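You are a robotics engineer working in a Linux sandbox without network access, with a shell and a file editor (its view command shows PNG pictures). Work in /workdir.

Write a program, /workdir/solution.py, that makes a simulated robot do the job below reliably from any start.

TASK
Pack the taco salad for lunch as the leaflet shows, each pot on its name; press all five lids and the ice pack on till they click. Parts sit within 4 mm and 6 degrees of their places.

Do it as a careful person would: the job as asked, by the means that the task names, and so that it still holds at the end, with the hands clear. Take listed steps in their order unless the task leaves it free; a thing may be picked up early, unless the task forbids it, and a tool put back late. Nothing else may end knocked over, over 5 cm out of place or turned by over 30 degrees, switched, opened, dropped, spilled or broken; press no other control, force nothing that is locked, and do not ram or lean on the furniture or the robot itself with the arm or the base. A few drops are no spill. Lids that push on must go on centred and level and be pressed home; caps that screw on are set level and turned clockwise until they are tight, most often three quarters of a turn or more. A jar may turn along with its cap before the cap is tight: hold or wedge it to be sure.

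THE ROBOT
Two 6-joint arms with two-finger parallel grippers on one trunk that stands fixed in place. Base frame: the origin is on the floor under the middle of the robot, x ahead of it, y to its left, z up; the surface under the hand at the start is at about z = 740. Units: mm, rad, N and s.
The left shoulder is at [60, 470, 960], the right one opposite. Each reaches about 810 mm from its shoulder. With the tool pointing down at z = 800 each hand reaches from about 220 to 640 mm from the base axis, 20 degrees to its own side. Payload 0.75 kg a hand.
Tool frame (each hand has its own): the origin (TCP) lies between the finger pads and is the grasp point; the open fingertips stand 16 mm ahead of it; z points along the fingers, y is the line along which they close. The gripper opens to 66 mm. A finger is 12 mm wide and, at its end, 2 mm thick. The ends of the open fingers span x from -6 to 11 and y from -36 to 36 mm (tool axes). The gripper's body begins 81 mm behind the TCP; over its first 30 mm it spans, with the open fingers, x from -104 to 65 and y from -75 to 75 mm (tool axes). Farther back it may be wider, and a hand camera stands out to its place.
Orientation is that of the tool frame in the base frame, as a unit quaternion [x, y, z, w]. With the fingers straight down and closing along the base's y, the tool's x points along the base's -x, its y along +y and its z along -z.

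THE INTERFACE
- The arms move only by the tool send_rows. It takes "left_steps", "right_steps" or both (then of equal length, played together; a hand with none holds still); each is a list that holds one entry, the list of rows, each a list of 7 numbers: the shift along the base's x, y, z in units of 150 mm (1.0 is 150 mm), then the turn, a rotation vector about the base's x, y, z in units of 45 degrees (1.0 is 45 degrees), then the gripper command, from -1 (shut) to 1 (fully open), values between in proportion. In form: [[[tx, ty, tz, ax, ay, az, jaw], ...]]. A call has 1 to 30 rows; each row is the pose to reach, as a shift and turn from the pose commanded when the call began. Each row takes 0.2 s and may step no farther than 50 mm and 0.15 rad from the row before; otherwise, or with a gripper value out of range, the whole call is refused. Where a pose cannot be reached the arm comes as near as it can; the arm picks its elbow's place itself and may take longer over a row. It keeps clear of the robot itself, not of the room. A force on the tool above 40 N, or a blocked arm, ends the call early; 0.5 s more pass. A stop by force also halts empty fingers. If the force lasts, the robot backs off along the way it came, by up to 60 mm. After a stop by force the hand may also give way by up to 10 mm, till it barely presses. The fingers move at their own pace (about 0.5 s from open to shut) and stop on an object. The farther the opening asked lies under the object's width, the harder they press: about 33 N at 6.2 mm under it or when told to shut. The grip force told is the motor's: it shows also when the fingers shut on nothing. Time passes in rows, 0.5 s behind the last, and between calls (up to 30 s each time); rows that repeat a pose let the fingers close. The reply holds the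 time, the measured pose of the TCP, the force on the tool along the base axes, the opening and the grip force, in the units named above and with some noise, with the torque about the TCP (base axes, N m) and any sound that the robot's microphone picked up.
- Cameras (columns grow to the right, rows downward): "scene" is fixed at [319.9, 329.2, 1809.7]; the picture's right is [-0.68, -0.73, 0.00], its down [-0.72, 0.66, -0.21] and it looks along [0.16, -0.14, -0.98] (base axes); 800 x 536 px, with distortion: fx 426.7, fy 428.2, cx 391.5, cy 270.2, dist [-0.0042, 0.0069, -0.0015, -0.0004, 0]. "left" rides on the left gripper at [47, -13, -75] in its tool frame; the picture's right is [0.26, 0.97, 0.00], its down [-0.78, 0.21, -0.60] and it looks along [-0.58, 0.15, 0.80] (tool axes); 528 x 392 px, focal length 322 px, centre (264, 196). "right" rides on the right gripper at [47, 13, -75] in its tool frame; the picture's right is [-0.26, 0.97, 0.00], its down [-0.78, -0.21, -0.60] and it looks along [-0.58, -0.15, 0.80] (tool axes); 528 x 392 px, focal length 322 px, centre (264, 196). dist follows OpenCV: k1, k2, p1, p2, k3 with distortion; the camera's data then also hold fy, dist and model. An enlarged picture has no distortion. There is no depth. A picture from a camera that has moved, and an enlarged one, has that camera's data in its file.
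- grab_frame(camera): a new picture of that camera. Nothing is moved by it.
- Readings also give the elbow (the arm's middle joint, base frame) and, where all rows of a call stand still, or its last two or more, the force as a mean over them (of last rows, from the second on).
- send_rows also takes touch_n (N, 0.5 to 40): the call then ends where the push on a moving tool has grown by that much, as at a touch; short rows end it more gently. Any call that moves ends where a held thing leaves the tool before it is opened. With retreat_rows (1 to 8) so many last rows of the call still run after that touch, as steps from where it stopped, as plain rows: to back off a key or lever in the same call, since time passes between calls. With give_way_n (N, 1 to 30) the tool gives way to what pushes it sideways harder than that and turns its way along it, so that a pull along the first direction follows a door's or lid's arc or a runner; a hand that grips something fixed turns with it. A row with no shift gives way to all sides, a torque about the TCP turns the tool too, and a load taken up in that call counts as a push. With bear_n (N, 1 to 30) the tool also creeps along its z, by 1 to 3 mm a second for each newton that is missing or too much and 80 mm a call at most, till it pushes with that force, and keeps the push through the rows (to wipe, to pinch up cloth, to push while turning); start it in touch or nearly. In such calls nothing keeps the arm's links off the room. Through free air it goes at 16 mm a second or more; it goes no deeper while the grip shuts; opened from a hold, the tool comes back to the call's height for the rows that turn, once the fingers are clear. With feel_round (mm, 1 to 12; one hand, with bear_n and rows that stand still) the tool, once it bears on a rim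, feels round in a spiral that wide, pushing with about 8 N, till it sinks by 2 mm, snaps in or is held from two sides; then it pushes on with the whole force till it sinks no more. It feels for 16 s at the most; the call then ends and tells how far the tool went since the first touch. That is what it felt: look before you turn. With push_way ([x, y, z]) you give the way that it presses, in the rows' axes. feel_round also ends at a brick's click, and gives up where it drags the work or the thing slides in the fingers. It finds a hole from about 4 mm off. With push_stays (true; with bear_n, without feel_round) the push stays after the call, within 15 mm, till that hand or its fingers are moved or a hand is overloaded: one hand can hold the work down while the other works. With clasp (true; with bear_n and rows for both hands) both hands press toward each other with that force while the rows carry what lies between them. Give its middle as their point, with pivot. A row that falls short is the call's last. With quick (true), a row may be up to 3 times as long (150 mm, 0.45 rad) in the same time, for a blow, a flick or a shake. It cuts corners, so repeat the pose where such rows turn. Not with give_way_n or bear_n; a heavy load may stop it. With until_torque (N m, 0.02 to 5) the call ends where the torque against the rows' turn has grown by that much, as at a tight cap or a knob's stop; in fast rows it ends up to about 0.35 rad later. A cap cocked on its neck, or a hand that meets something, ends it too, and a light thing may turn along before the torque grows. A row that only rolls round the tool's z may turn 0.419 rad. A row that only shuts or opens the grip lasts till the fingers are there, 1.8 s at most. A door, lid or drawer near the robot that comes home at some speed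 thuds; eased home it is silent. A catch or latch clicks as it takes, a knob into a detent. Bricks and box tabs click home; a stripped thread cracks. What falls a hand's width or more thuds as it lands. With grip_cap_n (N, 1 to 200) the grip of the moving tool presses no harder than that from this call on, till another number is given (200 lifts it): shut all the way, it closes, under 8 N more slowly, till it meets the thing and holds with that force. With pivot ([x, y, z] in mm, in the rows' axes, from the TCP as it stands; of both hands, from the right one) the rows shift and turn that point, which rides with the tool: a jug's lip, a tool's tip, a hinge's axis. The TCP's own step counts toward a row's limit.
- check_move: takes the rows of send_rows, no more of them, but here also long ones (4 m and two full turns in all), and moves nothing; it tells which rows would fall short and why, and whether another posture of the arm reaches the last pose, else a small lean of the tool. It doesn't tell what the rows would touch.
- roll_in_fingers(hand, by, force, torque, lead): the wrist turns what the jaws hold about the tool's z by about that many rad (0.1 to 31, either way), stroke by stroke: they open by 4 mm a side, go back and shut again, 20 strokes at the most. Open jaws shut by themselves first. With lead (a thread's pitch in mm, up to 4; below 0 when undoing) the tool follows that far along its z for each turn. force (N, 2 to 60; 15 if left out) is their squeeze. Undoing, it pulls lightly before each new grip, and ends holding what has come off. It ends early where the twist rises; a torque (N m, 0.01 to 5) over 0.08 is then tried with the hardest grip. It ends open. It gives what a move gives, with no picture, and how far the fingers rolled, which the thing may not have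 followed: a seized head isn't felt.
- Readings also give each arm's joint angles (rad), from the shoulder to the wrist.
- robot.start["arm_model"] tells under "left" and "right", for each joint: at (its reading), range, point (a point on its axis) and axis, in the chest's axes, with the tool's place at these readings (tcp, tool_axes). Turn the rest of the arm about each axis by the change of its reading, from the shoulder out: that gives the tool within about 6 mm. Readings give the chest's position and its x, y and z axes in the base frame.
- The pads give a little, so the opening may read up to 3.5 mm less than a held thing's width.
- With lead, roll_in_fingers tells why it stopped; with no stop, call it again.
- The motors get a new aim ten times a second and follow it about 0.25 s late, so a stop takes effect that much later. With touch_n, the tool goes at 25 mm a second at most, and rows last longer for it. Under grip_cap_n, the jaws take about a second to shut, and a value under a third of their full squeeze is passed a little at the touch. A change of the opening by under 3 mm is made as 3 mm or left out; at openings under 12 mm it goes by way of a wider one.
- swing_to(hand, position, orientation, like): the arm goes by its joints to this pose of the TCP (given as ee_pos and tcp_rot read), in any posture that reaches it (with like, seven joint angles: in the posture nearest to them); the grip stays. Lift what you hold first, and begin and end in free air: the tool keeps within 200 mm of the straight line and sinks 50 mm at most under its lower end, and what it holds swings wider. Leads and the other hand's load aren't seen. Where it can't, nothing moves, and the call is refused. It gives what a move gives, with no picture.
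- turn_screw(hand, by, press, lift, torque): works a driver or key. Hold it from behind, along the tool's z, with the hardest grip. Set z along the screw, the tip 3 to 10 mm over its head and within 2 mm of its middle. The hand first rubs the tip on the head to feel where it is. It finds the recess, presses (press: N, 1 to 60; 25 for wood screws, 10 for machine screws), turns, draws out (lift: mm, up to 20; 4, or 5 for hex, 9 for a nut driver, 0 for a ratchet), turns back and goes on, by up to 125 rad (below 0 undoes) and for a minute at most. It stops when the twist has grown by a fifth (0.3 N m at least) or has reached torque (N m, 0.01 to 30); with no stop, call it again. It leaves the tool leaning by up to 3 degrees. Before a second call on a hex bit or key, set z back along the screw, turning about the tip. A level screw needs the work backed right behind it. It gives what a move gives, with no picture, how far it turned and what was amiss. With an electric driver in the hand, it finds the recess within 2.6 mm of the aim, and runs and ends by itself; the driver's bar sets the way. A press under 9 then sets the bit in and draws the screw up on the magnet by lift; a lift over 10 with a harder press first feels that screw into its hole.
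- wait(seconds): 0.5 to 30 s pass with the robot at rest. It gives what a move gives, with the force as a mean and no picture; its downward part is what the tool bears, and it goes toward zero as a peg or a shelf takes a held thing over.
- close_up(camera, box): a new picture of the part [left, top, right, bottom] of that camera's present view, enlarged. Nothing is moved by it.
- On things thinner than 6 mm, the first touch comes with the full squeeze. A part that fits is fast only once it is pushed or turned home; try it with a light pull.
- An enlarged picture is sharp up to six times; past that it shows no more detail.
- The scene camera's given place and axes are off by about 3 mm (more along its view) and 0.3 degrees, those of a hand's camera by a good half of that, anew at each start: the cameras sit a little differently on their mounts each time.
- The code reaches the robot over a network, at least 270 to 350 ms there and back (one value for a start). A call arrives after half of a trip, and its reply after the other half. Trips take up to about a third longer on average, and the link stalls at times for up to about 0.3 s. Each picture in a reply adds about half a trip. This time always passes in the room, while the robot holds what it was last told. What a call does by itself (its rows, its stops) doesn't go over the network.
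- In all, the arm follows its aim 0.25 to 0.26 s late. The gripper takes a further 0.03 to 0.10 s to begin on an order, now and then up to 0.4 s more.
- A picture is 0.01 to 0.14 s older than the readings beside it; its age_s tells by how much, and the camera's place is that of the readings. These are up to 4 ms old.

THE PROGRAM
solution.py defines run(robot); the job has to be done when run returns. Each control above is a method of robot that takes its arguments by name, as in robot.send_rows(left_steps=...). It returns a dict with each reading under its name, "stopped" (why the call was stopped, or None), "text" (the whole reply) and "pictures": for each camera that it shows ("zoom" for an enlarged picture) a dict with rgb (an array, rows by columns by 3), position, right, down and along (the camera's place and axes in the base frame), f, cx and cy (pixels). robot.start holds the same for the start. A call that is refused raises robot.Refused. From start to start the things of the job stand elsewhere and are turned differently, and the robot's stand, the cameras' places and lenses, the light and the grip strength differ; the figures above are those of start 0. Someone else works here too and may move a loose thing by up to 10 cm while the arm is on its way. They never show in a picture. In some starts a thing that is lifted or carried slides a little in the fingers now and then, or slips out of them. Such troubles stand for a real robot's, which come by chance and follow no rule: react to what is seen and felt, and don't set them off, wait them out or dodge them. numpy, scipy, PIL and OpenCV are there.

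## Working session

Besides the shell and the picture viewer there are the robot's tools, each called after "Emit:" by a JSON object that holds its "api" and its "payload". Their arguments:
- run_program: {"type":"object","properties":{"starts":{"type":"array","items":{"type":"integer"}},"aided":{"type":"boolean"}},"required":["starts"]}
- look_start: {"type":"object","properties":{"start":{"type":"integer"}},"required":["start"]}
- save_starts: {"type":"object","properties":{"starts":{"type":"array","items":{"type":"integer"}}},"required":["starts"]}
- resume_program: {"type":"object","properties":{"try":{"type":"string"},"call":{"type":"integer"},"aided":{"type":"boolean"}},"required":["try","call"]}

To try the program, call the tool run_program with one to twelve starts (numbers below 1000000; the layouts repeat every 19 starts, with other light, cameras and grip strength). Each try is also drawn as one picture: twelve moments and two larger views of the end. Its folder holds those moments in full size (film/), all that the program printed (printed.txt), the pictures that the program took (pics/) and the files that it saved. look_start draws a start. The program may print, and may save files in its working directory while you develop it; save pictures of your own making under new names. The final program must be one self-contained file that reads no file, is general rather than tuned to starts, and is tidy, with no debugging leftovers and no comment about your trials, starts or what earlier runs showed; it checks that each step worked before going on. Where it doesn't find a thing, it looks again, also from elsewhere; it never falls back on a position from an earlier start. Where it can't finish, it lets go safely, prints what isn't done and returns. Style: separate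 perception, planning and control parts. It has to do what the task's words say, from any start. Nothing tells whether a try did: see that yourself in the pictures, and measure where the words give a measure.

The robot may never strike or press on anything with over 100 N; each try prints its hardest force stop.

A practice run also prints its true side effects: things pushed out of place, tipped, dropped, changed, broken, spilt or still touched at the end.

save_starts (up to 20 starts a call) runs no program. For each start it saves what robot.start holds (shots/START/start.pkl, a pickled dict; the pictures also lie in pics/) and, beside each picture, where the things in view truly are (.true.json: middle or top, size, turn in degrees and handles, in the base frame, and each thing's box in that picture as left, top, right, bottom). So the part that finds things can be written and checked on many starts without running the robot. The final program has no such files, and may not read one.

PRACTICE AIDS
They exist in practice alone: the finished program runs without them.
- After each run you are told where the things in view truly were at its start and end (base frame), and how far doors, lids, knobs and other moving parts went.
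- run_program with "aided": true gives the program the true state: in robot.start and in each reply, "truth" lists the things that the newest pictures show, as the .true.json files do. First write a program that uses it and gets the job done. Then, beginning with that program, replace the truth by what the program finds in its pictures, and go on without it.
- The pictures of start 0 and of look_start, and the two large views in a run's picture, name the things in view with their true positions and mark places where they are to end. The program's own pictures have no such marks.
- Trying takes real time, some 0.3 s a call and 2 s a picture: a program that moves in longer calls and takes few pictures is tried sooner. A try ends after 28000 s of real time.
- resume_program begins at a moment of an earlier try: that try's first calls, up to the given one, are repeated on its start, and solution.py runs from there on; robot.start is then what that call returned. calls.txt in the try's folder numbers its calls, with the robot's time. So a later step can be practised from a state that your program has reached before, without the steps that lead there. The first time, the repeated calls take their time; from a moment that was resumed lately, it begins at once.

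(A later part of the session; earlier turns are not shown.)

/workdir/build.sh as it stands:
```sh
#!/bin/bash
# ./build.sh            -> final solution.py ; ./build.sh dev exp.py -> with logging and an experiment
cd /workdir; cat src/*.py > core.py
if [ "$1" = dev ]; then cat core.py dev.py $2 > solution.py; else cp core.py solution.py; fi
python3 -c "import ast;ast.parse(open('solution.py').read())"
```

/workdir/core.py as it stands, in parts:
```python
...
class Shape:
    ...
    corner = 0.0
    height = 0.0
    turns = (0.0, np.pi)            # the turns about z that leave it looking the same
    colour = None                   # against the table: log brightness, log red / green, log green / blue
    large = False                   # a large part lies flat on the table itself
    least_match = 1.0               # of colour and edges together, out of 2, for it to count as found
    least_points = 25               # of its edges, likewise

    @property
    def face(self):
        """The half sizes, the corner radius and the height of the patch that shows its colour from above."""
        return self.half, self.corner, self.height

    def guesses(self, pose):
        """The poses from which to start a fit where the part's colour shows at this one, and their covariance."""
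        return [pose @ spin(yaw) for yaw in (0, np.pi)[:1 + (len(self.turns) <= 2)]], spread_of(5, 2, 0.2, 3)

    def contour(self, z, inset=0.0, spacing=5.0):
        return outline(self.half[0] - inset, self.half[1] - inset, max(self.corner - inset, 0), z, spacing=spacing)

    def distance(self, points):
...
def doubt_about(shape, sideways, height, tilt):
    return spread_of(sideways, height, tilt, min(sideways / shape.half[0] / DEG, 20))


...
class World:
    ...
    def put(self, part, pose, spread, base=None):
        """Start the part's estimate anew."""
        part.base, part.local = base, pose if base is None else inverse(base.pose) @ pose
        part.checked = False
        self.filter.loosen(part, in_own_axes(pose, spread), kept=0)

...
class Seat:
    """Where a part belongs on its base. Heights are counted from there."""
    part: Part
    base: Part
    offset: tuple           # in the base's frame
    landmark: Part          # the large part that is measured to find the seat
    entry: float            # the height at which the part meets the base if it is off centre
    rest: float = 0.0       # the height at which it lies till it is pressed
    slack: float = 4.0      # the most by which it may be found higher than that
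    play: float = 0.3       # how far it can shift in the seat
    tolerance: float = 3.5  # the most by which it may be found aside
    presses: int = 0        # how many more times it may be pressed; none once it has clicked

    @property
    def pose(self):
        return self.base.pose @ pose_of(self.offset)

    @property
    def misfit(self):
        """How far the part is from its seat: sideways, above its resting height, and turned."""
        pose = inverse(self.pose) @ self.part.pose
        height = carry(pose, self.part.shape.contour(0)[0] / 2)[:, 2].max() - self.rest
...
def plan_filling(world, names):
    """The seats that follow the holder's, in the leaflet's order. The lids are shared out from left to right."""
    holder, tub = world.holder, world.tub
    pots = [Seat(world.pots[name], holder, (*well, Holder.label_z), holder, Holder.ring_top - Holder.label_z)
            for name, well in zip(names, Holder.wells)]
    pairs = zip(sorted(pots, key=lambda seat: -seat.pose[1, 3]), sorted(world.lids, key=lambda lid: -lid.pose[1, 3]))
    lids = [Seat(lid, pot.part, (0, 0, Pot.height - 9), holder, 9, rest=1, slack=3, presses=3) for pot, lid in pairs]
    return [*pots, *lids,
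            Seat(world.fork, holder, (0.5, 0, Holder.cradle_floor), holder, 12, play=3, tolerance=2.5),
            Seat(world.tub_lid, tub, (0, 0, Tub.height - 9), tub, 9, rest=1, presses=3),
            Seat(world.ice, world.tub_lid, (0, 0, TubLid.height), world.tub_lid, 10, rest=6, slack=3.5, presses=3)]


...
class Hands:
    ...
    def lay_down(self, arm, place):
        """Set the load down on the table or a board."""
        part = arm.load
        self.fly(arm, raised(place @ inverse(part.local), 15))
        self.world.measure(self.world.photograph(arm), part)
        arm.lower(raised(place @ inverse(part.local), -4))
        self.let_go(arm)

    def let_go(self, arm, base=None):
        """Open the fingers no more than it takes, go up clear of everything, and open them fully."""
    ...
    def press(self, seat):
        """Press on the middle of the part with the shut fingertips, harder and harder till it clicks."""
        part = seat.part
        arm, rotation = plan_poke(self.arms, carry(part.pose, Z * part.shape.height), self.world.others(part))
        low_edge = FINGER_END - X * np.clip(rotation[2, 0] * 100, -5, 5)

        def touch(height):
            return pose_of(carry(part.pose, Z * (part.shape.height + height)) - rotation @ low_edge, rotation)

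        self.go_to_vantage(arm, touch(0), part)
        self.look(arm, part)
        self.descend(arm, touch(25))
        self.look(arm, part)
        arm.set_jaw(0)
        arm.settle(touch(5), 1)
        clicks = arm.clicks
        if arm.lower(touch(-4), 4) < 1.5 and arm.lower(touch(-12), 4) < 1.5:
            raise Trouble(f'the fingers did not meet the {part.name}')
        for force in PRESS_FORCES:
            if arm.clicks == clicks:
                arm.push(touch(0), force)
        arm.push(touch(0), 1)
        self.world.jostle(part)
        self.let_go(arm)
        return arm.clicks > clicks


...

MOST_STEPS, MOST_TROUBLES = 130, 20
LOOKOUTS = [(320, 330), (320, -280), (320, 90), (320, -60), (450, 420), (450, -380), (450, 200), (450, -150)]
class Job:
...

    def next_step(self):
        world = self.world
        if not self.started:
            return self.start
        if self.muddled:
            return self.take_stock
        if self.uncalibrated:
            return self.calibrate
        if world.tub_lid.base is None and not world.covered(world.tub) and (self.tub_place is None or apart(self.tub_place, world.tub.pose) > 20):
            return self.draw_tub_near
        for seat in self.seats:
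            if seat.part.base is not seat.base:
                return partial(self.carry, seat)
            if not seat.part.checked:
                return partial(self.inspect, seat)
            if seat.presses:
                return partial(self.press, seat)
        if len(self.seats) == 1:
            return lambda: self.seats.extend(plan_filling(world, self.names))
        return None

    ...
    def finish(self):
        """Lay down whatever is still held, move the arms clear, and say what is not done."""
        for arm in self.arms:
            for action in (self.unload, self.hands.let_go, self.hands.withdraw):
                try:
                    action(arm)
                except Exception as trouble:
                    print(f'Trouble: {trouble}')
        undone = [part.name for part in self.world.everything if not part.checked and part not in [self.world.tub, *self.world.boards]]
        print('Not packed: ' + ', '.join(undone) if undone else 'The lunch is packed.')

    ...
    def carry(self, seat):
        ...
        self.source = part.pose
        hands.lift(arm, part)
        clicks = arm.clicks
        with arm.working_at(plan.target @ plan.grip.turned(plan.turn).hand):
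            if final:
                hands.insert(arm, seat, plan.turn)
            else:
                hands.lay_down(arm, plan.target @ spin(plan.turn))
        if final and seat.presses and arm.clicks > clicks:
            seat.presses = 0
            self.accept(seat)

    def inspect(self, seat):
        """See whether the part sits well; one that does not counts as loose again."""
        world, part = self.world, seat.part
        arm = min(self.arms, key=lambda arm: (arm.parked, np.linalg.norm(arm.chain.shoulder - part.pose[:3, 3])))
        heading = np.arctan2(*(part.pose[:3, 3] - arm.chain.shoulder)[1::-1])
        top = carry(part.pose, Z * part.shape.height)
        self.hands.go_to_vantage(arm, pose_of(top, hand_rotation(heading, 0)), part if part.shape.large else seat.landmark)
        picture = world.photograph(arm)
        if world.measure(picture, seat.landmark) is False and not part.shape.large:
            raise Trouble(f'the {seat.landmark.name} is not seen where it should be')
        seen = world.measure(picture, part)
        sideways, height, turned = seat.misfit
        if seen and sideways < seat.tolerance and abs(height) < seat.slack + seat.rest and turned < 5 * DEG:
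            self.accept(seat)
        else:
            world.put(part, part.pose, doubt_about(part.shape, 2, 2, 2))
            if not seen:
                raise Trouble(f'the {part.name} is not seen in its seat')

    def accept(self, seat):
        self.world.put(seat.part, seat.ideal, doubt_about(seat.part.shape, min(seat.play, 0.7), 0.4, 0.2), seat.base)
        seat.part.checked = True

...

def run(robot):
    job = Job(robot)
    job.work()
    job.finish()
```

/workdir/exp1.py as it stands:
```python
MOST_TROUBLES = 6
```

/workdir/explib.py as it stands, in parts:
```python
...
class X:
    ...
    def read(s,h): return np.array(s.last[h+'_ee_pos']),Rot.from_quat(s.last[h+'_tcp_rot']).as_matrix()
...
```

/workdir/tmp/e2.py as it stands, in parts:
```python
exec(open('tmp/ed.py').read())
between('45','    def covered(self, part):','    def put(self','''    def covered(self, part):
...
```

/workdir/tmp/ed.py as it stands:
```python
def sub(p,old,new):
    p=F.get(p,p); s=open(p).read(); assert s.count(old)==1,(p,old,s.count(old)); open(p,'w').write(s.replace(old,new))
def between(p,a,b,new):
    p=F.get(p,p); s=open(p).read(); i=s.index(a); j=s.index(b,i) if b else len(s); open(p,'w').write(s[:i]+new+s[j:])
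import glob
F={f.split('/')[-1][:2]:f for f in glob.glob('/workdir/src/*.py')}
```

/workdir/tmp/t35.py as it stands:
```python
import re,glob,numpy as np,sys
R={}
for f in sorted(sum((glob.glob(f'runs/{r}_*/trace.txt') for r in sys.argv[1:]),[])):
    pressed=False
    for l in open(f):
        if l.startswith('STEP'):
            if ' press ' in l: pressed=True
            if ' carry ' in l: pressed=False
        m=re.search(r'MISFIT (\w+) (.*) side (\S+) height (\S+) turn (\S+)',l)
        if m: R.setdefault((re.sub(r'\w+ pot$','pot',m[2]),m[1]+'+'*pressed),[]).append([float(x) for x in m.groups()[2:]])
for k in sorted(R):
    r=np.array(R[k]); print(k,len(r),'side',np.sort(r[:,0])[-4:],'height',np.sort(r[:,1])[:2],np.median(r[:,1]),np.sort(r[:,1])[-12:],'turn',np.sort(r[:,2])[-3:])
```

```bash
cd /workdir; cat > tmp/e3.py <<'E'
exec(open('tmp/ed.py').read())
sub('60',"rest=1, slack=3, presses=3)","rest=1, slack=3)")
sub('60',"tub, 9, rest=1, presses=3)","tub, 9, rest=1)")
sub('60',"rest=6, slack=3.5, presses=3)","rest=7.5, slack=4.5)")
sub('60',"the height at which it lies till it is pressed","the height at which it lies till it is pressed; 0 if it is not to be pressed")
sub('70',"MOST_STEPS, MOST_TROUBLES = 130, 20","MOST_STEPS, MOST_TROUBLES, MOST_PRESSES = 130, 20, 2")
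sub('70','''        if final and seat.presses and arm.clicks > clicks:
            seat.presses = 0
            self.accept(seat)
''','''        if final and seat.rest and arm.clicks > clicks:
            self.accept(seat, clicked=True)
        elif final and seat.rest:
            seat.presses = MOST_PRESSES
''')
sub('70',"and abs(height) < seat.slack + seat.rest and","and -seat.slack - seat.rest < height < seat.slack and")
between('70','    def accept(self, seat):','def run(robot)','''    def accept(self, seat, clicked=False):
        seat.presses *= not clicked
        self.world.put(seat.part, seat.ideal, doubt_about(seat.part.shape, min(seat.play, 0.7), 0.4, 0.2), seat.base)
        seat.part.checked = True

    def press(self, seat):
        """Press the part home. One that will not click is taken off and set on anew."""
        if self.hands.press(seat):
            self.accept(seat, clicked=True)
        else:
            print(f'The {seat.part.name} has not clicked.')
            self.world.put(seat.part, seat.part.pose, doubt_about(seat.part.shape, 1, 1, 1), seat.base if seat.presses > 1 else None)
            seat.presses -= 1


''')
sub('70','''        undone = [part.name for part in self.world.everything if not part.checked and part not in [self.world.tub, *self.world.boards]]
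''','''        done = [seat.part for seat in self.seats if seat.part.checked and not seat.presses] + [self.world.tub, *self.world.boards]
        undone = [part.name for part in self.world.everything if part not in done]
''')
E
python3 tmp/e3.py; cat mk.sh; sed -n 1,200p mock.py
```

```text
#!/bin/bash
# ./mk.sh SEED... : mock on all layouts with these seeds, two at a time
cd /workdir; ./r -c pass; L=""; for s in "$@"; do for l in $(seq 0 18); do L="$L $l:$s"; done; done
echo $L | tr ' ' '\n' | OMP_NUM_THREADS=1 OPENBLAS_NUM_THREADS=1 xargs -P2 -I{} sh -c 'python3 mock.py {} > tmp/mock_{}.txt 2>&1'
for x in $L; do cat tmp/mock_$x.txt | tr '\n' ' ' | sed 's/The lunch is packed./OK/; s/  */ /g'; echo; done
"ideal kinematic mock (no pictures): ./r mock.py LAYOUTS... ; checks logic, reach and planning"
import sys,pickle,json,io,contextlib,traceback,time
exec(open('/workdir/core.py').read())
np.set_printoptions(suppress=True,precision=1,linewidth=200)
class Refused(Exception): pass
class Mock:
    Refused=Refused
    def __init__(s,lay):
        lay,_,seed=lay.partition(':'); s.rng=np.random.default_rng([int(lay),int(seed)]) if seed else None
        s.start=pickle.load(open(f'/workdir/shots/{lay}/start.pkl','rb')); s.T=json.load(open(f'/workdir/shots/{lay}/pics/000_scene.true.json'))['things']; s.T+=[dict(name='prep board',centre=[465,353,743.5],size=[220,160,7],yaw=-92)]*(lay=='3'); s.n=0; s.lay=lay; s.rows=0; s.worst={}
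    def reply(s,arm,pose,text=''):
        q=np.zeros(7); j=arm.chain.solve(pose); q[JOINTS]=j; h=arm.side; w=max(arm.jaw,arm.grip.handle.width if arm.grip else 0)
        return {f'{h}_ee_pos':pose[:3,3],f'{h}_tcp_rot':Rotation.from_matrix(pose[:3,:3]).as_quat(),f'{h}_joint angles':q,f'{h}_gripper_width':w,f'{h}_force':[0,0,0],'text':text,'stopped':None}
    def swing_to(s,hand,position,orientation,like): return s.reply(s.job.arms[hand=='right'],pose_of(position,Rotation.from_quat(orientation).as_matrix()))
    def send_rows(s,**k):
        arm=s.job.arms['right_steps' in k]; rows=k[arm.side+'_steps'][0]; s.n+=1; s.rows+=len(rows); assert len(rows)<=30
        for r in rows:
            p=nudged(arm.command,np.array(r[:6])*np.repeat([150,45*DEG],3)); j=arm.chain.solve(p)
            if j is None or np.any(np.clip(j,*arm.chain.limits.T)!=j): s.worst['unreach '+s.step]=-1
            pts=carry(p,hand_points(arm.jaw))
            if np.any((pts[:,0]<176)&(pts[:,2]<860)): s.worst['stand '+s.step]=-1
            if j is not None: p=nudged(p,arm.hand.error(j)); pts=carry(p,hand_points(arm.jaw))
            if arm.load: pts=np.vstack([pts,*arm.load.shape.hulls(p@arm.load.local)]) if s.flying else pts
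            for o in s.job.world.parts:
                if apart(o.pose,p)<260 and not(arm.grip and arm.load is None) and arm.jaw+(arm.load is not None)>0:
                    d=o.distance(pts).min()
                    if d<(10 if s.flying else 0) and not ('pot lid' in s.step and 'pot' in o.name and d>-7): key=f'{s.step}/{o.name}'+'*'*s.flying; s.worst[key]=min(s.worst.get(key,99),round(float(d),1))
        return s.reply(arm,nudged(arm.command,np.array(r[:6])*np.repeat([150,45*DEG],3)),'snap' if s.force>20 else '')
    force=0; flying=False; step=''
def survey(job):
    w=job.world
    if w.tub.local is not None: return
    T=job.robot.T; tp=lambda t:flat_pose([*t['centre'][:2],t['centre'][2]-t['size'][2]/2],t['yaw']*DEG); get=lambda n:[tp(t) for t in T if t['name']==n]
    for p in w.everything:
        n={'tub':'salad tub','holder':'pot holder','fork':'travel fork','beans pot':'bean pot'}.get(p.name,p.name)
        L=get(n)[w.lids.index(p):] if p in w.lids else [tp(t) for t in T if t['name']=='prep board' and t['size'][0]==2*p.shape.half[0]] if p in w.boards else get(n)
        if L: w.put(p,L[0],np.eye(6))
        else: print('no truth',p.name); w.put(p,flat_pose([350+60*len(w.parts)%200,-200,747]),np.eye(6))
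    rng=job.robot.rng
    if rng:
        for a in job.arms: a.hand.correct(rng.normal(size=24)*np.sqrt(np.diag(Hand.SPREAD))*np.r_[np.full(12,.4),np.full(6,.85),np.zeros(6)])
        for p in w.everything: p.local=pose_of([*rng.normal(size=2)*1.5,0])@p.local
    job.bounds=known_table(w.parts,{0:328,1:338,3:334,12:284,13:284,14:288,8:288,18:332,6:284,11:284}.get(int(job.robot.lay),236 if min(t['centre'][0] for t in T)<330 else None))
    job.victim=rng and rng.random()<.85 and rng.choice([p for p in w.everything if p not in w.boards])
def disturb(job,p):
        w,rng=job.world,job.robot.rng; job.victim=None; P=resting_places(p.shape,yaw_of(p.pose),w.others(p),job.bounds); P=P[np.linalg.norm(P-p.pose[:3,3],axis=1)<100]
        if len(P): q=P[rng.integers(len(P))]; print(f'[{p.name} by {(q-p.pose[:3,3])[:2]}]',end=' '); p.local=flat_pose(q,yaw_of(p.pose))
Job.survey=survey; World.photograph=lambda s,a:None; World.measure=lambda s,p,q:True; find_mount=lambda a:None; label_scores=lambda p,h:np.eye(4)
Chain.lead=lambda s,j,d:np.zeros(6)
def lower(s,goal,stride=5.,way=Z): s.line(raised(goal,0 if stride==8 else 3),pace=4); return 0 if stride==8 else 3
def push(s,over,force): s.robot.force=force; s.play([s.command]); s.robot.force=0
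Arm.lower=lower; Arm.push=push
_t=Arm.travel
def travel(s,g): s.robot.flying=True; _t(s,g); s.robot.flying=False
Arm.travel=travel
_pc=plan_carry
def plan_carry(arms,seat,*a):
    plan,stop=_pc(arms,seat,*a); plan and print(f'{plan.part.name[:2]}:{plan.arm.side[0].upper()}{np.arccos(-plan.grip.hand[2,2])/DEG:.0f}{"p" if plan.grip.handle.width<7 else ""}({plan.cost:.0f}){"" if stop else ">"}',end=' '); return plan,stop
_n=Job.next_step
def next_step(s):
    st=_n(s); v=getattr(s,'victim',None)
    if v and st and (st==s.draw_tub_near and v is s.world.tub or getattr(st,'args',0) and st.args[0].part is v): disturb(s,v); st=_n(s)
    s.robot.step=st and getattr(st,'func',st).__name__[:5]+''.join(' '+a.part.name for a in getattr(st,'args',[])) or ''; return st
Job.next_step=next_step; MOST_TROUBLES=2; MOST_STEPS=60
if __name__=='__main__':
  for lay in sys.argv[1:]:
    m=Mock(lay); m.job=job=Job(m); print(lay,end=' '); t=time.time()
    try: job.work(); job.finish()
    except Exception: traceback.print_exc()
    print('   tub',job.world.tub.pose[:2,3],round(yaw_of(job.world.tub.pose)/DEG),'calls',m.n,'rows',m.rows,m.worst,round(time.time()-t),flush=True)
```

```bash
cd /workdir; cat > tmp/e4.py <<'E'
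exec(open('tmp/ed.py').read())
sub('70','''        if final and seat.rest and arm.clicks > clicks:
            self.accept(seat, clicked=True)
        elif final and seat.rest:
            seat.presses = MOST_PRESSES
''','')
sub('70','''        clicks = arm.clicks
''','''        seat.presses, seat.clicks = MOST_PRESSES if seat.rest else 0, self.clicks
''')
between('70','    def accept(self, seat, clicked=False):','def run(robot)','''    def accept(self, seat):
        self.world.put(seat.part, seat.ideal, doubt_about(seat.part.shape, min(seat.play, 0.7), 0.4, 0.2), seat.base)
        seat.part.checked = True

    def press(self, seat):
        """Press the part home, unless it has clicked by now. One that will not click is taken off and set on anew."""
        if self.clicks == seat.clicks:
            self.hands.press(seat)
        if self.clicks > seat.clicks:
            seat.presses = 0
            self.accept(seat)
        else:
            print(f'The {seat.part.name} has not clicked.')
            seat.presses -= 1
            self.world.put(seat.part, seat.part.pose, doubt_about(seat.part.shape, 1, 1, 1), seat.base if seat.presses else None)


''')
sub('70','''    def next_step(self):''','''    @property
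    def clicks(self):
        return sum(arm.clicks for arm in self.arms)

    def next_step(self):''')
sub('60','''none once it has clicked
''','''none once it has clicked
    clicks: int = 0         # how many clicks had been heard before it was set on
''')
sub('65','''        self.let_go(arm)
        return arm.clicks > clicks
''','''        self.let_go(arm)
''')
E
python3 tmp/e4.py; ./r -c pass; timeout 300 python3 mock.py 9:1 8:4
```

```text
9:1 ho:L0(0) mi:L18(1) be:L12(1) [tomato pot by [89.2 -0.7]] to:L12(2) ch:L6(2) po:L6(2) po:L12(2) po:L30(4) po:R24(4) fo:L0(2) tu:R30p(11) ic:R0(0)> ic:L6(1) The lunch is packed.
   tub [347.8 179.2] -176 calls 388 rows 3188 {} 28
8:4 ho:L6(1) mi:L6(2) be:L12(2) to:L12(1) ch:L18(1) [pot lid by [-0.7 -0.6]] po:R36(8) po:R18(3) po:R24(3) po:R6(1) fo:R24(4) tu:R30(6) ic:R30(6) The lunch is packed.
   tub [406.7  55.1] -175 calls 366 rows 3048 {} 23
```

```bash
cd /workdir; ./build.sh dev exp1.py; mkdir -p tmp/src_029; cp src/* tmp/src_029/
```

```text
(no output)
```

Emit:
{"api": "run_program", "payload": {"starts": [99,100,102,104,105,106,107,110,113,114,115,116]}}

```text
start 99: the program ran to its end; ended at 1278 s after 615 calls; force stops 0; side effects: none; picture: runs/029_start99/film.png
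truly, at the start (base frame, mm): salad tub middle [478.0, 60.0, 785.0], turned -88.0 degrees; pot holder middle [561.0, 335.0, 759.0], turned 69.0 degrees; mince pot middle [307.0, 193.0, 768.0], turned 93.0 degrees; bean pot middle [291.0, 339.0, 768.0], turned 154.0 degrees; tomato pot middle [369.0, 328.0, 768.0], turned -118.0 degrees; cheese pot middle [391.0, 225.0, 768.0], turned 94.0 degrees; travel fork middle [304.0, -152.0, 752.0], turned 120.0 degrees; pot lid middle [394.0, -93.0, 753.0], turned 90.0 degrees; pot lid middle [399.0, -175.0, 753.0], turned -179.0 degrees; pot lid middle [411.0, -263.0, 753.0], turned -93.0 degrees; pot lid middle [407.0, -335.0, 753.0], turned -93.0 degrees; tub lid middle [565.0, -195.0, 751.0], turned -90.0 degrees; ice pack middle [323.0, -302.0, 758.0], turned -93.0 degrees; prep board middle [368.0, -225.0, 743.0], turned -93.0 degrees; prep board middle [360.0, 300.0, 743.0], turned -90.0 degrees
truly, at the end (base frame, mm): salad tub middle [331.0, 50.0, 785.0], turned -87.0 degrees; pot holder middle [332.0, 50.0, 793.0], turned -87.0 degrees; mince pot middle [371.0, 107.0, 798.0], turned -158.0 degrees; bean pot middle [377.0, -2.0, 798.0], turned -168.0 degrees; tomato pot middle [287.0, 102.0, 798.0], turned -113.0 degrees; cheese pot middle [293.0, -7.0, 798.0], turned 5.0 degrees; travel fork middle [333.0, 50.0, 809.0], turned -87.0 degrees; pot lid middle [371.0, 107.0, 816.0], turned 62.0 degrees; pot lid middle [287.0, 102.0, 816.0], turned 167.0 degrees; pot lid middle [377.0, -2.0, 816.0], turned -116.0 degrees; pot lid middle [293.0, -7.0, 816.0], turned -136.0 degrees; tub lid middle [331.0, 50.0, 833.0], turned -86.0 degrees; ice pack middle [330.0, 50.0, 846.0], turned -86.0 degrees; prep board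 middle [360.0, 300.0, 743.0], turned -90.0 degrees; prep board middle [368.0, -225.0, 743.0], turned -93.0 degrees
The lunch is packed.
END calls 615 sim 1277.7 real 1490 cpu 60 troubles 0

start 100: the program ran to its end; ended at 1310 s after 636 calls; force stops 0; side effects: none; picture: runs/029_start100/film.png
truly, at the start (base frame, mm): salad tub middle [544.0, 46.0, 785.0], turned -93.0 degrees; pot holder middle [624.0, 306.0, 759.0], turned -90.0 degrees; mince pot middle [362.0, 212.0, 768.0], turned 155.0 degrees; bean pot middle [359.0, 314.0, 768.0], turned -83.0 degrees; tomato pot middle [436.0, 331.0, 768.0], turned -55.0 degrees; cheese pot middle [441.0, 203.0, 768.0], turned 128.0 degrees; travel fork middle [373.0, -164.0, 752.0], turned -90.0 degrees; pot lid middle [458.0, -122.0, 753.0], turned -90.0 degrees; pot lid middle [458.0, -194.0, 753.0], turned -90.0 degrees; pot lid middle [458.0, -266.0, 753.0], turned -90.0 degrees; pot lid middle [481.0, -344.0, 753.0], turned -38.0 degrees; tub lid middle [615.0, -195.0, 751.0], turned -90.0 degrees; ice pack middle [350.0, -299.0, 758.0], turned 11.0 degrees; prep board middle [424.0, 298.0, 743.0], turned -83.0 degrees; prep board middle [413.0, -230.0, 743.0], turned -90.0 degrees; lunch leaflet middle [820.0, 85.0, 873.0], turned -88.0 degrees
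truly, at the end (base frame, mm): salad tub middle [378.0, 32.0, 785.0], turned -93.0 degrees; pot holder middle [378.0, 31.0, 793.0], turned -93.0 degrees; mince pot middle [423.0, 84.0, 798.0], turned -121.0 degrees; bean pot middle [417.0, -25.0, 798.0], turned -86.0 degrees; tomato pot middle [339.0, 87.0, 798.0], turned -70.0 degrees; cheese pot middle [334.0, -22.0, 798.0], turned 5.0 degrees; travel fork middle [378.0, 32.0, 809.0], turned -93.0 degrees; pot lid middle [339.0, 87.0, 816.0], turned -116.0 degrees; pot lid middle [423.0, 84.0, 816.0], turned -104.0 degrees; pot lid middle [334.0, -22.0, 816.0], turned -149.0 degrees; pot lid middle [417.0, -25.0, 816.0], turned -23.0 degrees; tub lid middle [378.0, 32.0, 833.0], turned -92.0 degrees; ice pack middle [378.0, 32.0, 845.0], turned 88.0 degrees; prep board middle [424.0, 298.0, 743.0], turned -83.0 degrees; prep board middle [413.0, -230.0, 743.0], turned -90.0 degrees
The lunch is packed.
END calls 636 sim 1309.9 real 1539 cpu 58 troubles 0

start 102: the program ran to its end; ended at 1218 s after 605 calls; force stops 0; side effects: none; picture: runs/029_start102/film.png
truly, at the start (base frame, mm): salad tub middle [494.0, -9.0, 785.0], turned -90.0 degrees; pot holder middle [577.0, 316.0, 759.0], turned -18.0 degrees; mince pot middle [334.0, 168.0, 768.0], turned -76.0 degrees; bean pot middle [304.0, 279.0, 768.0], turned -92.0 degrees; tomato pot middle [384.0, 277.0, 768.0], turned -92.0 degrees; cheese pot middle [407.0, 198.0, 768.0], turned 6.0 degrees; travel fork middle [319.0, -222.0, 752.0], turned -91.0 degrees; pot lid middle [400.0, -155.0, 753.0], turned -179.0 degrees; pot lid middle [403.0, -254.0, 753.0], turned -91.0 degrees; pot lid middle [403.0, -364.0, 753.0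], turned 81.0 degrees; pot lid middle [511.0, -394.0, 746.0], turned 169.0 degrees; tub lid middle [556.0, -244.0, 751.0], turned -90.0 degrees; ice pack middle [306.0, -387.0, 758.0], turned -59.0 degrees; prep board middle [358.0, -289.0, 743.0], turned -91.0 degrees; prep board middle [342.0, 228.0, 743.0], turned -92.0 degrees
truly, at the end (base frame, mm): salad tub middle [335.0, -5.0, 785.0], turned -88.0 degrees; pot holder middle [336.0, -6.0, 793.0], turned -88.0 degrees; mince pot middle [376.0, 50.0, 798.0], turned -3.0 degrees; bean pot middle [378.0, -59.0, 798.0], turned -127.0 degrees; tomato pot middle [293.0, 47.0, 798.0], turned -88.0 degrees; cheese pot middle [295.0, -63.0, 798.0], turned -113.0 degrees; travel fork middle [335.0, -5.0, 809.0], turned -89.0 degrees; pot lid middle [376.0, 50.0, 816.0], turned 152.0 degrees; pot lid middle [293.0, 47.0, 816.0], turned -90.0 degrees; pot lid middle [378.0, -59.0, 816.0], turned 34.0 degrees; pot lid middle [295.0, -63.0, 816.0], turned 128.0 degrees; tub lid middle [335.0, -5.0, 833.0], turned -88.0 degrees; ice pack middle [335.0, -5.0, 845.0], turned 91.0 degrees; prep board middle [358.0, -289.0, 743.0], turned -91.0 degrees; prep board middle [342.0, 228.0, 743.0], turned -92.0 degrees
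The lunch is packed.
END calls 605 sim 1217.9 real 1424 cpu 59 troubles 0

start 104: the program ran to its end; ended at 1524 s after 723 calls; force stops 0; side effects: none; picture: runs/029_start104/film.png
truly, at the start (base frame, mm): salad tub middle [537.0, 193.0, 785.0], turned 172.0 degrees; pot holder middle [570.0, 410.0, 759.0], turned -99.0 degrees; mince pot middle [302.0, 424.0, 768.0], turned -129.0 degrees; bean pot middle [320.0, 500.0, 768.0], turned -90.0 degrees; tomato pot middle [408.0, 498.0, 768.0], turned 86.0 degrees; cheese pot middle [390.0, 367.0, 768.0], turned 85.0 degrees; travel fork middle [281.0, 8.0, 752.0], turned 65.0 degrees; pot lid middle [401.0, 43.0, 753.0], turned -90.0 degrees; pot lid middle [401.0, -29.0, 753.0], turned -90.0 degrees; pot lid middle [402.0, -101.0, 753.0], turned -90.0 degrees; pot lid middle [402.0, -173.0, 753.0], turned -90.0 degrees; tub lid middle [560.0, -153.0, 751.0], turned -80.0 degrees; ice pack middle [317.0, -146.0, 758.0], turned -90.0 degrees; prep board middle [356.0, -66.0, 743.0], turned -90.0 degrees; prep board middle [360.0, 450.0, 743.0], turned -90.0 degrees
truly, at the end (base frame, mm): salad tub middle [352.0, 187.0, 785.0], turned -175.0 degrees; pot holder middle [352.0, 187.0, 793.0], turned -175.0 degrees; mince pot middle [410.0, 151.0, 798.0], turned -171.0 degrees; bean pot middle [302.0, 141.0, 798.0], turned 147.0 degrees; cheese pot middle [294.0, 225.0, 798.0], turned -17.0 degrees; travel fork middle [352.0, 188.0, 809.0], turned -175.0 degrees; pot lid middle [294.0, 225.0, 816.0], turned -156.0 degrees; pot lid middle [410.0, 151.0, 816.0], turned -88.0 degrees; tub lid middle [352.0, 187.0, 833.0], turned 5.0 degrees; ice pack middle [352.0, 187.0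, 845.0], turned 6.0 degrees; prep board middle [360.0, 450.0, 743.0], turned -90.0 degrees
Trouble: the pot lid cannot be put in as it is held
The lunch is packed.
END calls 723 sim 1523.5 real 1730 cpu 73 troubles 1

start 105: the program ran to its end; ended at 1378 s after 666 calls; force stops 0; side effects: none; picture: runs/029_start105/film.png
truly, at the start (base frame, mm): salad tub middle [543.0, 34.0, 785.0], turned -4.0 degrees; pot holder middle [558.0, 294.0, 759.0], turned -96.0 degrees; mince pot middle [313.0, 241.0, 768.0], turned -95.0 degrees; bean pot middle [322.0, 340.0, 768.0], turned -95.0 degrees; tomato pot middle [394.0, 326.0, 768.0], turned -141.0 degrees; cheese pot middle [410.0, 249.0, 768.0], turned 90.0 degrees; travel fork middle [299.0, -121.0, 752.0], turned 97.0 degrees; pot lid middle [415.0, -117.0, 753.0], turned -90.0 degrees; pot lid middle [415.0, -189.0, 753.0], turned -90.0 degrees; pot lid middle [415.0, -261.0, 753.0], turned -90.0 degrees; pot lid middle [415.0, -333.0, 753.0], turned -90.0 degrees; tub lid middle [565.0, -180.0, 751.0], turned -94.0 degrees; ice pack middle [330.0, -305.0, 758.0], turned -90.0 degrees; prep board middle [357.0, 287.0, 743.0], turned -95.0 degrees; prep board middle [370.0, -225.0, 743.0], turned -90.0 degrees; lunch leaflet middle [780.0, 41.0, 873.0], turned -88.0 degrees
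truly, at the end (base frame, mm): salad tub middle [360.0, 46.0, 785.0], turned -5.0 degrees; pot holder middle [360.0, 45.0, 793.0], turned -5.0 degrees; bean pot middle [418.0, 82.0, 798.0], turned -10.0 degrees; tomato pot middle [302.0, 8.0, 798.0], turned 123.0 degrees; cheese pot middle [411.0, -2.0, 798.0], turned 52.0 degrees; travel fork middle [360.0, 45.0, 809.0], turned -5.0 degrees; pot lid middle [309.0, 91.0, 816.0], turned -24.0 degrees; pot lid middle [418.0, 82.0, 816.0], turned -44.0 degrees; pot lid middle [302.0, 8.0, 816.0], turned -7.0 degrees; pot lid middle [411.0, -2.0, 816.0], turned -49.0 degrees; tub lid middle [360.0, 46.0, 833.0], turned 175.0 degrees; ice pack middle [360.0, 46.0, 845.0], turned 175.0 degrees; prep board middle [357.0, 287.0, 743.0], turned -95.0 degrees; prep board middle [370.0, -223.0, 743.0], turned -90.0 degrees
The lunch is packed.
END calls 666 sim 1378.0 real 1589 cpu 60 troubles 0

start 106: the program ran to its end; ended at 1293 s after 640 calls; force stops 0; side effects: none; picture: runs/029_start106/film.png
truly, at the start (base frame, mm): salad tub middle [554.0, 5.0, 785.0], turned -25.0 degrees; pot holder middle [600.0, 245.0, 759.0], turned -90.0 degrees; mince pot middle [346.0, 307.0, 768.0], turned -54.0 degrees; bean pot middle [381.0, 141.0, 768.0], turned -1.0 degrees; tomato pot middle [483.0, 267.0, 768.0], turned -72.0 degrees; cheese pot middle [462.0, 179.0, 768.0], turned -66.0 degrees; travel fork middle [354.0, -212.0, 752.0], turned -88.0 degrees; pot lid middle [437.0, -167.0, 753.0], turned -88.0 degrees; pot lid middle [440.0, -239.0, 753.0], turned -88.0 degrees; pot lid middle [442.0, -310.0, 753.0], turned -88.0 degrees; pot lid middle [445.0, -382.0, 753.0], turned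 -88.0 degrees; tub lid middle [695.0, -337.0, 751.0], turned 16.0 degrees; ice pack middle [359.0, -357.0, 758.0], turned -88.0 degrees; prep board middle [396.0, -276.0, 743.0], turned -88.0 degrees; prep board middle [410.0, 250.0, 743.0], turned -90.0 degrees
truly, at the end (base frame, mm): salad tub middle [394.0, 3.0, 785.0], turned -2.0 degrees; pot holder middle [396.0, 4.0, 793.0], turned -2.0 degrees; mince pot middle [343.0, 48.0, 798.0], turned -86.0 degrees; bean pot middle [451.0, 44.0, 798.0], turned 1.0 degrees; tomato pot middle [340.0, -36.0, 798.0], turned -167.0 degrees; cheese pot middle [449.0, -41.0, 798.0], turned -83.0 degrees; travel fork middle [395.0, 4.0, 809.0], turned -2.0 degrees; pot lid middle [343.0, 48.0, 816.0], turned -10.0 degrees; pot lid middle [451.0, 44.0, 816.0], turned -87.0 degrees; tub lid middle [394.0, 3.0, 833.0], turned -2.0 degrees; ice pack middle [394.0, 3.0, 846.0], turned 178.0 degrees; prep board middle [396.0, -276.0, 743.0], turned -88.0 degrees; prep board middle [410.0, 250.0, 743.0], turned -90.0 degrees
Trouble: the left arm stopped: stopped in row 5 (left hand): the held thing left the tool; the commanded pose is now the measured 
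The mince pot has slipped out of the fingers.
The lunch is packed.
END calls 640 sim 1292.5 real 1481 cpu 64 troubles 1

start 107: the program ran to its end; ended at 1493 s after 685 calls; force stops 0; side effects: none; picture: runs/029_start107/film.png
truly, at the start (base frame, mm): salad tub middle [577.0, 45.0, 785.0], turned -14.0 degrees; pot holder middle [614.0, 266.0, 759.0], turned -85.0 degrees; mince pot middle [341.0, 268.0, 768.0], turned 47.0 degrees; bean pot middle [370.0, 350.0, 768.0], turned -90.0 degrees; tomato pot middle [484.0, 352.0, 768.0], turned 3.0 degrees; cheese pot middle [454.0, 213.0, 768.0], turned 160.0 degrees; travel fork middle [342.0, -92.0, 752.0], turned 80.0 degrees; pot lid middle [458.0, -122.0, 753.0], turned -90.0 degrees; pot lid middle [458.0, -194.0, 753.0], turned -90.0 degrees; pot lid middle [458.0, -266.0, 753.0], turned -90.0 degrees; pot lid middle [481.0, -344.0, 753.0], turned -48.0 degrees; tub lid middle [632.0, -301.0, 751.0], turned 82.0 degrees; ice pack middle [372.0, -348.0, 758.0], turned -73.0 degrees; prep board middle [413.0, -230.0, 743.0], turned -90.0 degrees; prep board middle [410.0, 300.0, 743.0], turned -90.0 degrees
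truly, at the end (base frame, mm): salad tub middle [448.0, 45.0, 785.0], turned 33.0 degrees; pot holder middle [449.0, 45.0, 793.0], turned -147.0 degrees; travel fork middle [449.0, 44.0, 809.0], turned -148.0 degrees; pot lid middle [473.0, 109.0, 816.0], turned -100.0 degrees; pot lid middle [380.0, 51.0, 816.0], turned -43.0 degrees; pot lid middle [518.0, 39.0, 816.0], turned -39.0 degrees; tub lid middle [448.0, 45.0, 833.0], turned 33.0 degrees; ice pack middle [448.0, 45.0, 845.0], turned -147.0 degrees; prep board middle [410.0, 300.0, 743.0], turned -90.0 degrees; prep board middle [413.0, -230.0, 743.0], turned -90.0 degrees
The lunch is packed.
END calls 685 sim 1493.1 real 1656 cpu 101 troubles 0

start 110: the program ran to its end; ended at 1252 s after 603 calls; force stops 0; side effects: none; picture: runs/029_start110/film.png
truly, at the start (base frame, mm): salad tub middle [501.0, -68.0, 785.0], turned -89.0 degrees; pot holder middle [575.0, 173.0, 759.0], turned -93.0 degrees; mince pot middle [325.0, 116.0, 768.0], turned -163.0 degrees; bean pot middle [335.0, 221.0, 768.0], turned -80.0 degrees; tomato pot middle [430.0, 255.0, 768.0], turned 109.0 degrees; cheese pot middle [411.0, 113.0, 768.0], turned 108.0 degrees; travel fork middle [322.0, -222.0, 752.0], turned 107.0 degrees; pot lid middle [408.0, -222.0, 753.0], turned -90.0 degrees; pot lid middle [408.0, -294.0, 753.0], turned -90.0 degrees; pot lid middle [408.0, -366.0, 753.0], turned -90.0 degrees; pot lid middle [461.0, -444.0, 751.0], turned 8.0 degrees; tub lid middle [565.0, -295.0, 751.0], turned -90.0 degrees; ice pack middle [311.0, -377.0, 758.0], turned -116.0 degrees; prep board middle [360.0, 200.0, 743.0], turned -90.0 degrees; prep board middle [363.0, -330.0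, 743.0], turned -90.0 degrees
truly, at the end (base frame, mm): salad tub middle [329.0, -32.0, 785.0], turned -88.0 degrees; pot holder middle [331.0, -34.0, 793.0], turned -88.0 degrees; mince pot middle [372.0, 23.0, 798.0], turned -54.0 degrees; bean pot middle [375.0, -87.0, 798.0], turned -83.0 degrees; tomato pot middle [287.0, 19.0, 798.0], turned 167.0 degrees; cheese pot middle [291.0, -91.0, 798.0], turned 34.0 degrees; travel fork middle [331.0, -33.0, 809.0], turned -88.0 degrees; pot lid middle [372.0, 23.0, 816.0], turned -90.0 degrees; pot lid middle [287.0, 19.0, 816.0], turned -86.0 degrees; pot lid middle [375.0, -87.0, 816.0], turned -151.0 degrees; pot lid middle [291.0, -91.0, 816.0], turned 147.0 degrees; tub lid middle [329.0, -32.0, 833.0], turned -88.0 degrees; ice pack middle [329.0, -32.0, 845.0], turned -88.0 degrees; prep board middle [363.0, -330.0, 743.0], turned -90.0 degrees; prep board middle [360.0, 200.0, 743.0], turned -90.0 degrees
The lunch is packed.
END calls 603 sim 1251.8 real 1448 cpu 57 troubles 0

start 113: the program ran to its end; ended at 1742 s after 848 calls; force stops 0; side effects: none; picture: runs/029_start113/film.png
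truly, at the start (base frame, mm): salad tub middle [604.0, 149.0, 785.0], turned -89.0 degrees; pot holder middle [678.0, 405.0, 759.0], turned -90.0 degrees; mince pot middle [409.0, 344.0, 768.0], turned -152.0 degrees; bean pot middle [451.0, 416.0, 768.0], turned -172.0 degrees; tomato pot middle [530.0, 440.0, 768.0], turned -102.0 degrees; cheese pot middle [543.0, 338.0, 768.0], turned 81.0 degrees; travel fork middle [438.0, 28.0, 751.0], turned 93.0 degrees; pot lid middle [509.0, -23.0, 753.0], turned -89.0 degrees; pot lid middle [510.0, -95.0, 753.0], turned -89.0 degrees; pot lid middle [511.0, -167.0, 753.0], turned -89.0 degrees; pot lid middle [512.0, -239.0, 753.0], turned -89.0 degrees; tub lid middle [658.0, -107.0, 751.0], turned -89.0 degrees; ice pack middle [404.0, -155.0, 758.0], turned -32.0 degrees; prep board middle [465.0, -132.0, 743.0], turned -89.0 degrees; prep board middle [481.0, 400.0, 743.0], turned -102.0 degrees
truly, at the end (base frame, mm): salad tub middle [541.0, 152.0, 785.0], turned -136.0 degrees; pot holder middle [540.0, 152.0, 793.0], turned -136.0 degrees; mince pot middle [608.0, 160.0, 798.0], turned -168.0 degrees; tub lid middle [541.0, 152.0, 833.0], turned 44.0 degrees; ice pack middle [541.0, 152.0, 845.0], turned -136.0 degrees; prep board middle [481.0, 400.0, 743.0], turned -102.0 degrees
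Trouble: the tub is not seen where it should be
The lunch is packed.
END calls 848 sim 1741.8 real 1912 cpu 80 troubles 1

start 114: the program ran to its end; ended at 1558 s after 739 calls; force stops 0; side effects: none; picture: runs/029_start114/film.png
truly, at the start (base frame, mm): salad tub middle [625.0, 158.0, 785.0], turned -9.0 degrees; pot holder middle [652.0, 387.0, 759.0], turned -95.0 degrees; mince pot middle [426.0, 345.0, 768.0], turned -172.0 degrees; bean pot middle [396.0, 440.0, 768.0], turned -86.0 degrees; tomato pot middle [476.0, 446.0, 768.0], turned -86.0 degrees; cheese pot middle [496.0, 349.0, 768.0], turned 138.0 degrees; travel fork middle [435.0, 29.0, 751.0], turned 97.0 degrees; pot lid middle [508.0, -22.0, 753.0], turned -90.0 degrees; pot lid middle [380.0, -92.0, 753.0], turned 144.0 degrees; pot lid middle [508.0, -166.0, 753.0], turned -90.0 degrees; pot lid middle [508.0, -238.0, 753.0], turned -90.0 degrees; tub lid middle [663.0, -68.0, 751.0], turned -83.0 degrees; ice pack middle [395.0, -249.0, 758.0], turned -25.0 degrees; prep board middle [463.0, -130.0, 743.0], turned -90.0 degrees; prep board middle [440.0, 393.0, 743.0], turned -86.0 degrees
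truly, at the end (base frame, mm): salad tub middle [542.0, 194.0, 785.0], turned 3.0 degrees; travel fork middle [544.0, 195.0, 809.0], turned 3.0 degrees; pot lid middle [596.0, 238.0, 816.0], turned 22.0 degrees; pot lid middle [487.0, 234.0, 816.0], turned 102.0 degrees; pot lid middle [602.0, 156.0, 816.0], turned -48.0 degrees; pot lid middle [491.0, 151.0, 816.0], turned -105.0 degrees; tub lid middle [542.0, 194.0, 833.0], turned 3.0 degrees; ice pack middle [542.0, 194.0, 845.0], turned -177.0 degrees; prep board middle [440.0, 393.0, 743.0], turned -86.0 degrees
The lunch is packed.
END calls 739 sim 1558.3 real 1720 cpu 65 troubles 0

start 115: the program ran to its end; ended at 1616 s after 774 calls; force stops 0; side effects: none; picture: runs/029_start115/film.png
truly, at the start (base frame, mm): salad tub middle [641.0, 150.0, 785.0], turned 12.0 degrees; pot holder middle [664.0, 370.0, 759.0], turned -98.0 degrees; mince pot middle [420.0, 350.0, 768.0], turned -90.0 degrees; bean pot middle [402.0, 428.0, 768.0], turned 76.0 degrees; tomato pot middle [498.0, 420.0, 768.0], turned -111.0 degrees; cheese pot middle [499.0, 313.0, 768.0], turned -177.0 degrees; travel fork middle [443.0, -59.0, 752.0], turned 90.0 degrees; pot lid middle [505.0, -21.0, 753.0], turned -89.0 degrees; pot lid middle [506.0, -93.0, 753.0], turned -89.0 degrees; pot lid middle [507.0, -165.0, 753.0], turned -89.0 degrees; pot lid middle [507.0, -237.0, 753.0], turned -89.0 degrees; tub lid middle [675.0, -105.0, 751.0], turned -87.0 degrees; ice pack middle [405.0, -193.0, 758.0], turned 146.0 degrees; prep board middle [461.0, -130.0, 743.0], turned -89.0 degrees; prep board middle [460.0, 400.0, 743.0], turned -90.0 degrees
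truly, at the end (base frame, mm): salad tub middle [523.0, 173.0, 785.0], turned 12.0 degrees; travel fork middle [523.0, 172.0, 809.0], turned -169.0 degrees; pot lid middle [569.0, 224.0, 816.0], turned 39.0 degrees; pot lid middle [462.0, 202.0, 816.0], turned -139.0 degrees; pot lid middle [587.0, 144.0, 816.0], turned -63.0 degrees; pot lid middle [480.0, 120.0, 816.0], turned -106.0 degrees; tub lid middle [523.0, 173.0, 833.0], turned 12.0 degrees; ice pack middle [523.0, 173.0, 845.0], turned 12.0 degrees; prep board middle [460.0, 400.0, 743.0], turned -90.0 degrees
The lunch is packed.
END calls 774 sim 1616.3 real 1771 cpu 67 troubles 0

start 116: the program ran to its end; ended at 1417 s after 681 calls; force stops 0; side effects: none; picture: runs/029_start116/film.png
truly, at the start (base frame, mm): salad tub middle [503.0, 49.0, 785.0], turned -98.0 degrees; pot holder middle [566.0, 305.0, 759.0], turned -90.0 degrees; mince pot middle [310.0, 224.0, 768.0], turned 28.0 degrees; bean pot middle [307.0, 347.0, 768.0], turned -149.0 degrees; tomato pot middle [430.0, 301.0, 768.0], turned -163.0 degrees; cheese pot middle [408.0, 227.0, 768.0], turned 159.0 degrees; travel fork middle [285.0, -90.0, 752.0], turned 106.0 degrees; pot lid middle [385.0, -126.0, 753.0], turned -85.0 degrees; pot lid middle [392.0, -198.0, 753.0], turned -85.0 degrees; pot lid middle [399.0, -269.0, 753.0], turned -85.0 degrees; pot lid middle [406.0, -341.0, 753.0], turned -85.0 degrees; tub lid middle [594.0, -303.0, 751.0], turned -77.0 degrees; ice pack middle [319.0, -321.0, 758.0], turned -85.0 degrees; prep board middle [360.0, 300.0, 743.0], turned -90.0 degrees; prep board middle [351.0, -238.0, 743.0], turned -85.0 degrees
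truly, at the end (base frame, mm): salad tub middle [371.0, 47.0, 785.0], turned -73.0 degrees; pot holder middle [371.0, 46.0, 793.0], turned -73.0 degrees; mince pot middle [396.0, 111.0, 798.0], turned 125.0 degrees; bean pot middle [427.0, 6.0, 798.0], turned -134.0 degrees; tomato pot middle [316.0, 86.0, 798.0], turned -82.0 degrees; cheese pot middle [347.0, -19.0, 798.0], turned 69.0 degrees; travel fork middle [371.0, 47.0, 809.0], turned -74.0 degrees; pot lid middle [396.0, 111.0, 816.0], turned -110.0 degrees; tub lid middle [371.0, 47.0, 833.0], turned -73.0 degrees; ice pack middle [370.0, 47.0, 846.0], turned -73.0 degrees; prep board middle [360.0, 300.0, 743.0], turned -90.0 degrees; prep board middle [349.0, -237.0, 743.0], turned -84.0 degrees
Trouble: the beans pot is not seen where it should be
The lunch is packed.
END calls 681 sim 1417.3 real 1615 cpu 71 troubles 1
```

```bash
cd /workdir; ls runs/029_start104 | grep -v "^ck"; ls runs/029_start104/film; python3 tmp/t35.py 029; for s in 104 113 116; do grep -B6 "^Trouble" runs/029_start$s/trace.txt | cut -c1-170; echo; done
```

```text
calls.txt
film
film.png
log.pkl
pics
printed.txt
solution.py
trace.txt
00_0s.png
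01_60s.png
02_103s.png
03_171s.png
04_271s.png
05_379s.png
06_581s.png
07_758s.png
08_934s.png
09_1094s.png
10_1282s.png
11_1524s.png
('fork', 'insert') 13 side [1.2 1.2 1.3 1.3] height [-1.9 -1.5] 0.5 [-1.5 -0.8 -0.8 -0.7  0.3  0.5  0.6  1.1  1.2  1.9  2.2  2.6] turn [0.4 0.5 1.5]
('fork', 'inspect') 13 side [1.4 1.7 1.7 2.7] height [-1.4 -1.1] 1.0 [-1.1 -0.4  0.   0.3  0.5  1.   1.1  1.2  1.6  1.6  1.7  2. ] turn [1.3 1.5 1.7]
('holder', 'insert') 12 side [1.1 1.2 1.2 1.7] height [-1.3 -0.9] 0.4 [-1.3 -0.9 -0.2 -0.2  0.3  0.3  0.5  1.1  1.2  1.7  1.7  2.5] turn [0.3 0.4 0.9]
('holder', 'inspect') 12 side [1.7 1.8 1.9 2. ] height [-0.5 -0.2] 0.7 [-0.5 -0.2  0.   0.1  0.3  0.4  1.   1.   1.   1.1  1.4  1.5] turn [0.4 0.4 0.5]
('ice pack', 'insert') 12 side [0.6 0.7 0.7 0.7] height [-1.3 -1.3] -0.6 [-1.3 -1.3 -1.  -0.9 -0.8 -0.7 -0.5 -0.4 -0.2  0.9  1.5  1.6] turn [0.3 0.3 0.3]
('ice pack', 'inspect') 12 side [0.9 0.9 1.  1.1] height [-1.3 -0.2] 0.15000000000000002 [-1.3 -0.2 -0.1 -0.   0.1  0.1  0.2  0.3  0.9  1.6  2.9  3.7] turn [1.4 1.5 1.6]
('pot', 'insert') 48 side [1.9 2.  2.2 3. ] height [-0.7 -0.7] 0.3 [0.5 0.5 0.5 0.5 0.6 0.6 0.7 0.8 0.9 1.2 1.2 1.6] turn [0.5 0.6 0.7]
('pot', 'inspect') 48 side [1.3 1.4 1.5 1.9] height [-0.4 -0.3] 0.4 [0.7 0.7 0.7 0.8 0.9 0.9 0.9 0.9 1.  1.  1.1 1.6] turn [0.7 0.9 0.9]
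('pot lid', 'insert') 49 side [1.5 1.5 1.6 1.7] height [-1.2 -1.1] -0.2 [0.2 0.2 0.2 0.2 0.3 0.3 0.4 0.5 0.6 0.6 0.8 7.6] turn [1.1 1.4 1.5]
('pot lid', 'inspect') 48 side [1.6 1.6 1.8 1.9] height [-1.1 -0.6] 0.1 [0.4 0.4 0.6 0.7 0.7 0.7 0.7 0.7 0.8 0.9 0.9 1. ] turn [0.7 0.7 0.8]
('tub lid', 'insert') 16 side [1.9 2.1 2.4 2.4] height [-1.1 -0.4] 0.45 [-0.3 -0.2 -0.   0.4  0.5  1.3  1.4  1.7  4.6  4.8  4.8  5. ] turn [2.2 2.2 2.4]
('tub lid', 'inspect') 12 side [1.  1.6 1.9 2.6] height [-0.1  0.4] 0.9500000000000001 [-0.1  0.4  0.4  0.6  0.7  0.8  1.1  1.4  1.5  1.8  2.1  2.3] turn [0.5 0.6 0.7]
  #446 r low z 766.1 err [ 0.2  0.6  0.9  0.1  0.   0.2] F [-0.5  0.4  1.3]
  #447 r shut -> 52.2
   #449 see pot lid(held) True *56/59 56/59 56/59 [ 0.3 -0.3  0.1  0.2  0.3 -0. ] -> [401.3 -176.4 768.8 y6 t0.5]
   #453 see pot lid(held) True *52/59 50/59 53/59 [ 0.  -0.2  0.2  0.  -0.3  0. ] -> [344.1 25.0 854.3 y36 t0.3]
   #453 see holder True *185/211 186/211 [ 0.   4.1 -0.2  0.2  0.1  0.6] -> [352.9 188.4 773.8 y-174 t0.1]
   #453 see beans pot True *45/45 [ 0.1  0.7 -0.5 -0.1 -0.  -0. ] -> [302.4 141.0 776.5 y-129 t0.0]
Trouble: the pot lid cannot be put in as it is held

   #33 see holder True *269/279 [ 0.8  0.3  1.5  0.1 -0.2 -0.3] -> [674.5 407.4 740.0 y-90 t0.0]
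   #33 see holder True *269/279 [-0.1  0.1  0.2 -0.  -0.1 -0.2] -> [674.5 407.5 740.0 y-90 t0.0]
STEP #33 t 78 draw_tub_near
 TUB [601.4 150.2 740.0 y92 t0.0] -> [525.4 161.7 740.0 y104 t0.0]
   #35 see tub True *184/214 173/213 [-0.8  0.3  1.2 -0.2  0.1  0.1] -> [601.3 150.6 740.1 y92 t0.0]
   #38 see tub False 9/66 12/59  -> [601.3 150.6 740.1 y92 t0.0]
Trouble: the tub is not seen where it should be

   #136 see mince pot True *74/74 [-0.5  1.1  0.4  0.4  0.1  0. ] -> [398.9 109.0 777.2 y91 t0.2]
  #136 MISFIT inspect mince pot side 0.9 height 0.4 turn 0.2
STEP #136 t 295 carry beans pot
 PLAN beans pot [309.3 346.9 744.9 y0 t0.4] left cost 2.0 lean 18 pt (0, 0, 34) head -60 stop False cpu 0.4
   #138 see beans pot True *99/99 [-0.4 -0.5  2.2 -0.  -0.6  0. ] -> [309.0 346.5 746.6 y0 t0.2]
   #141 see beans pot False 3/80 18/93 21/81  -> [309.0 346.5 746.6 y0 t0.2]
Trouble: the beans pot is not seen where it should be
```

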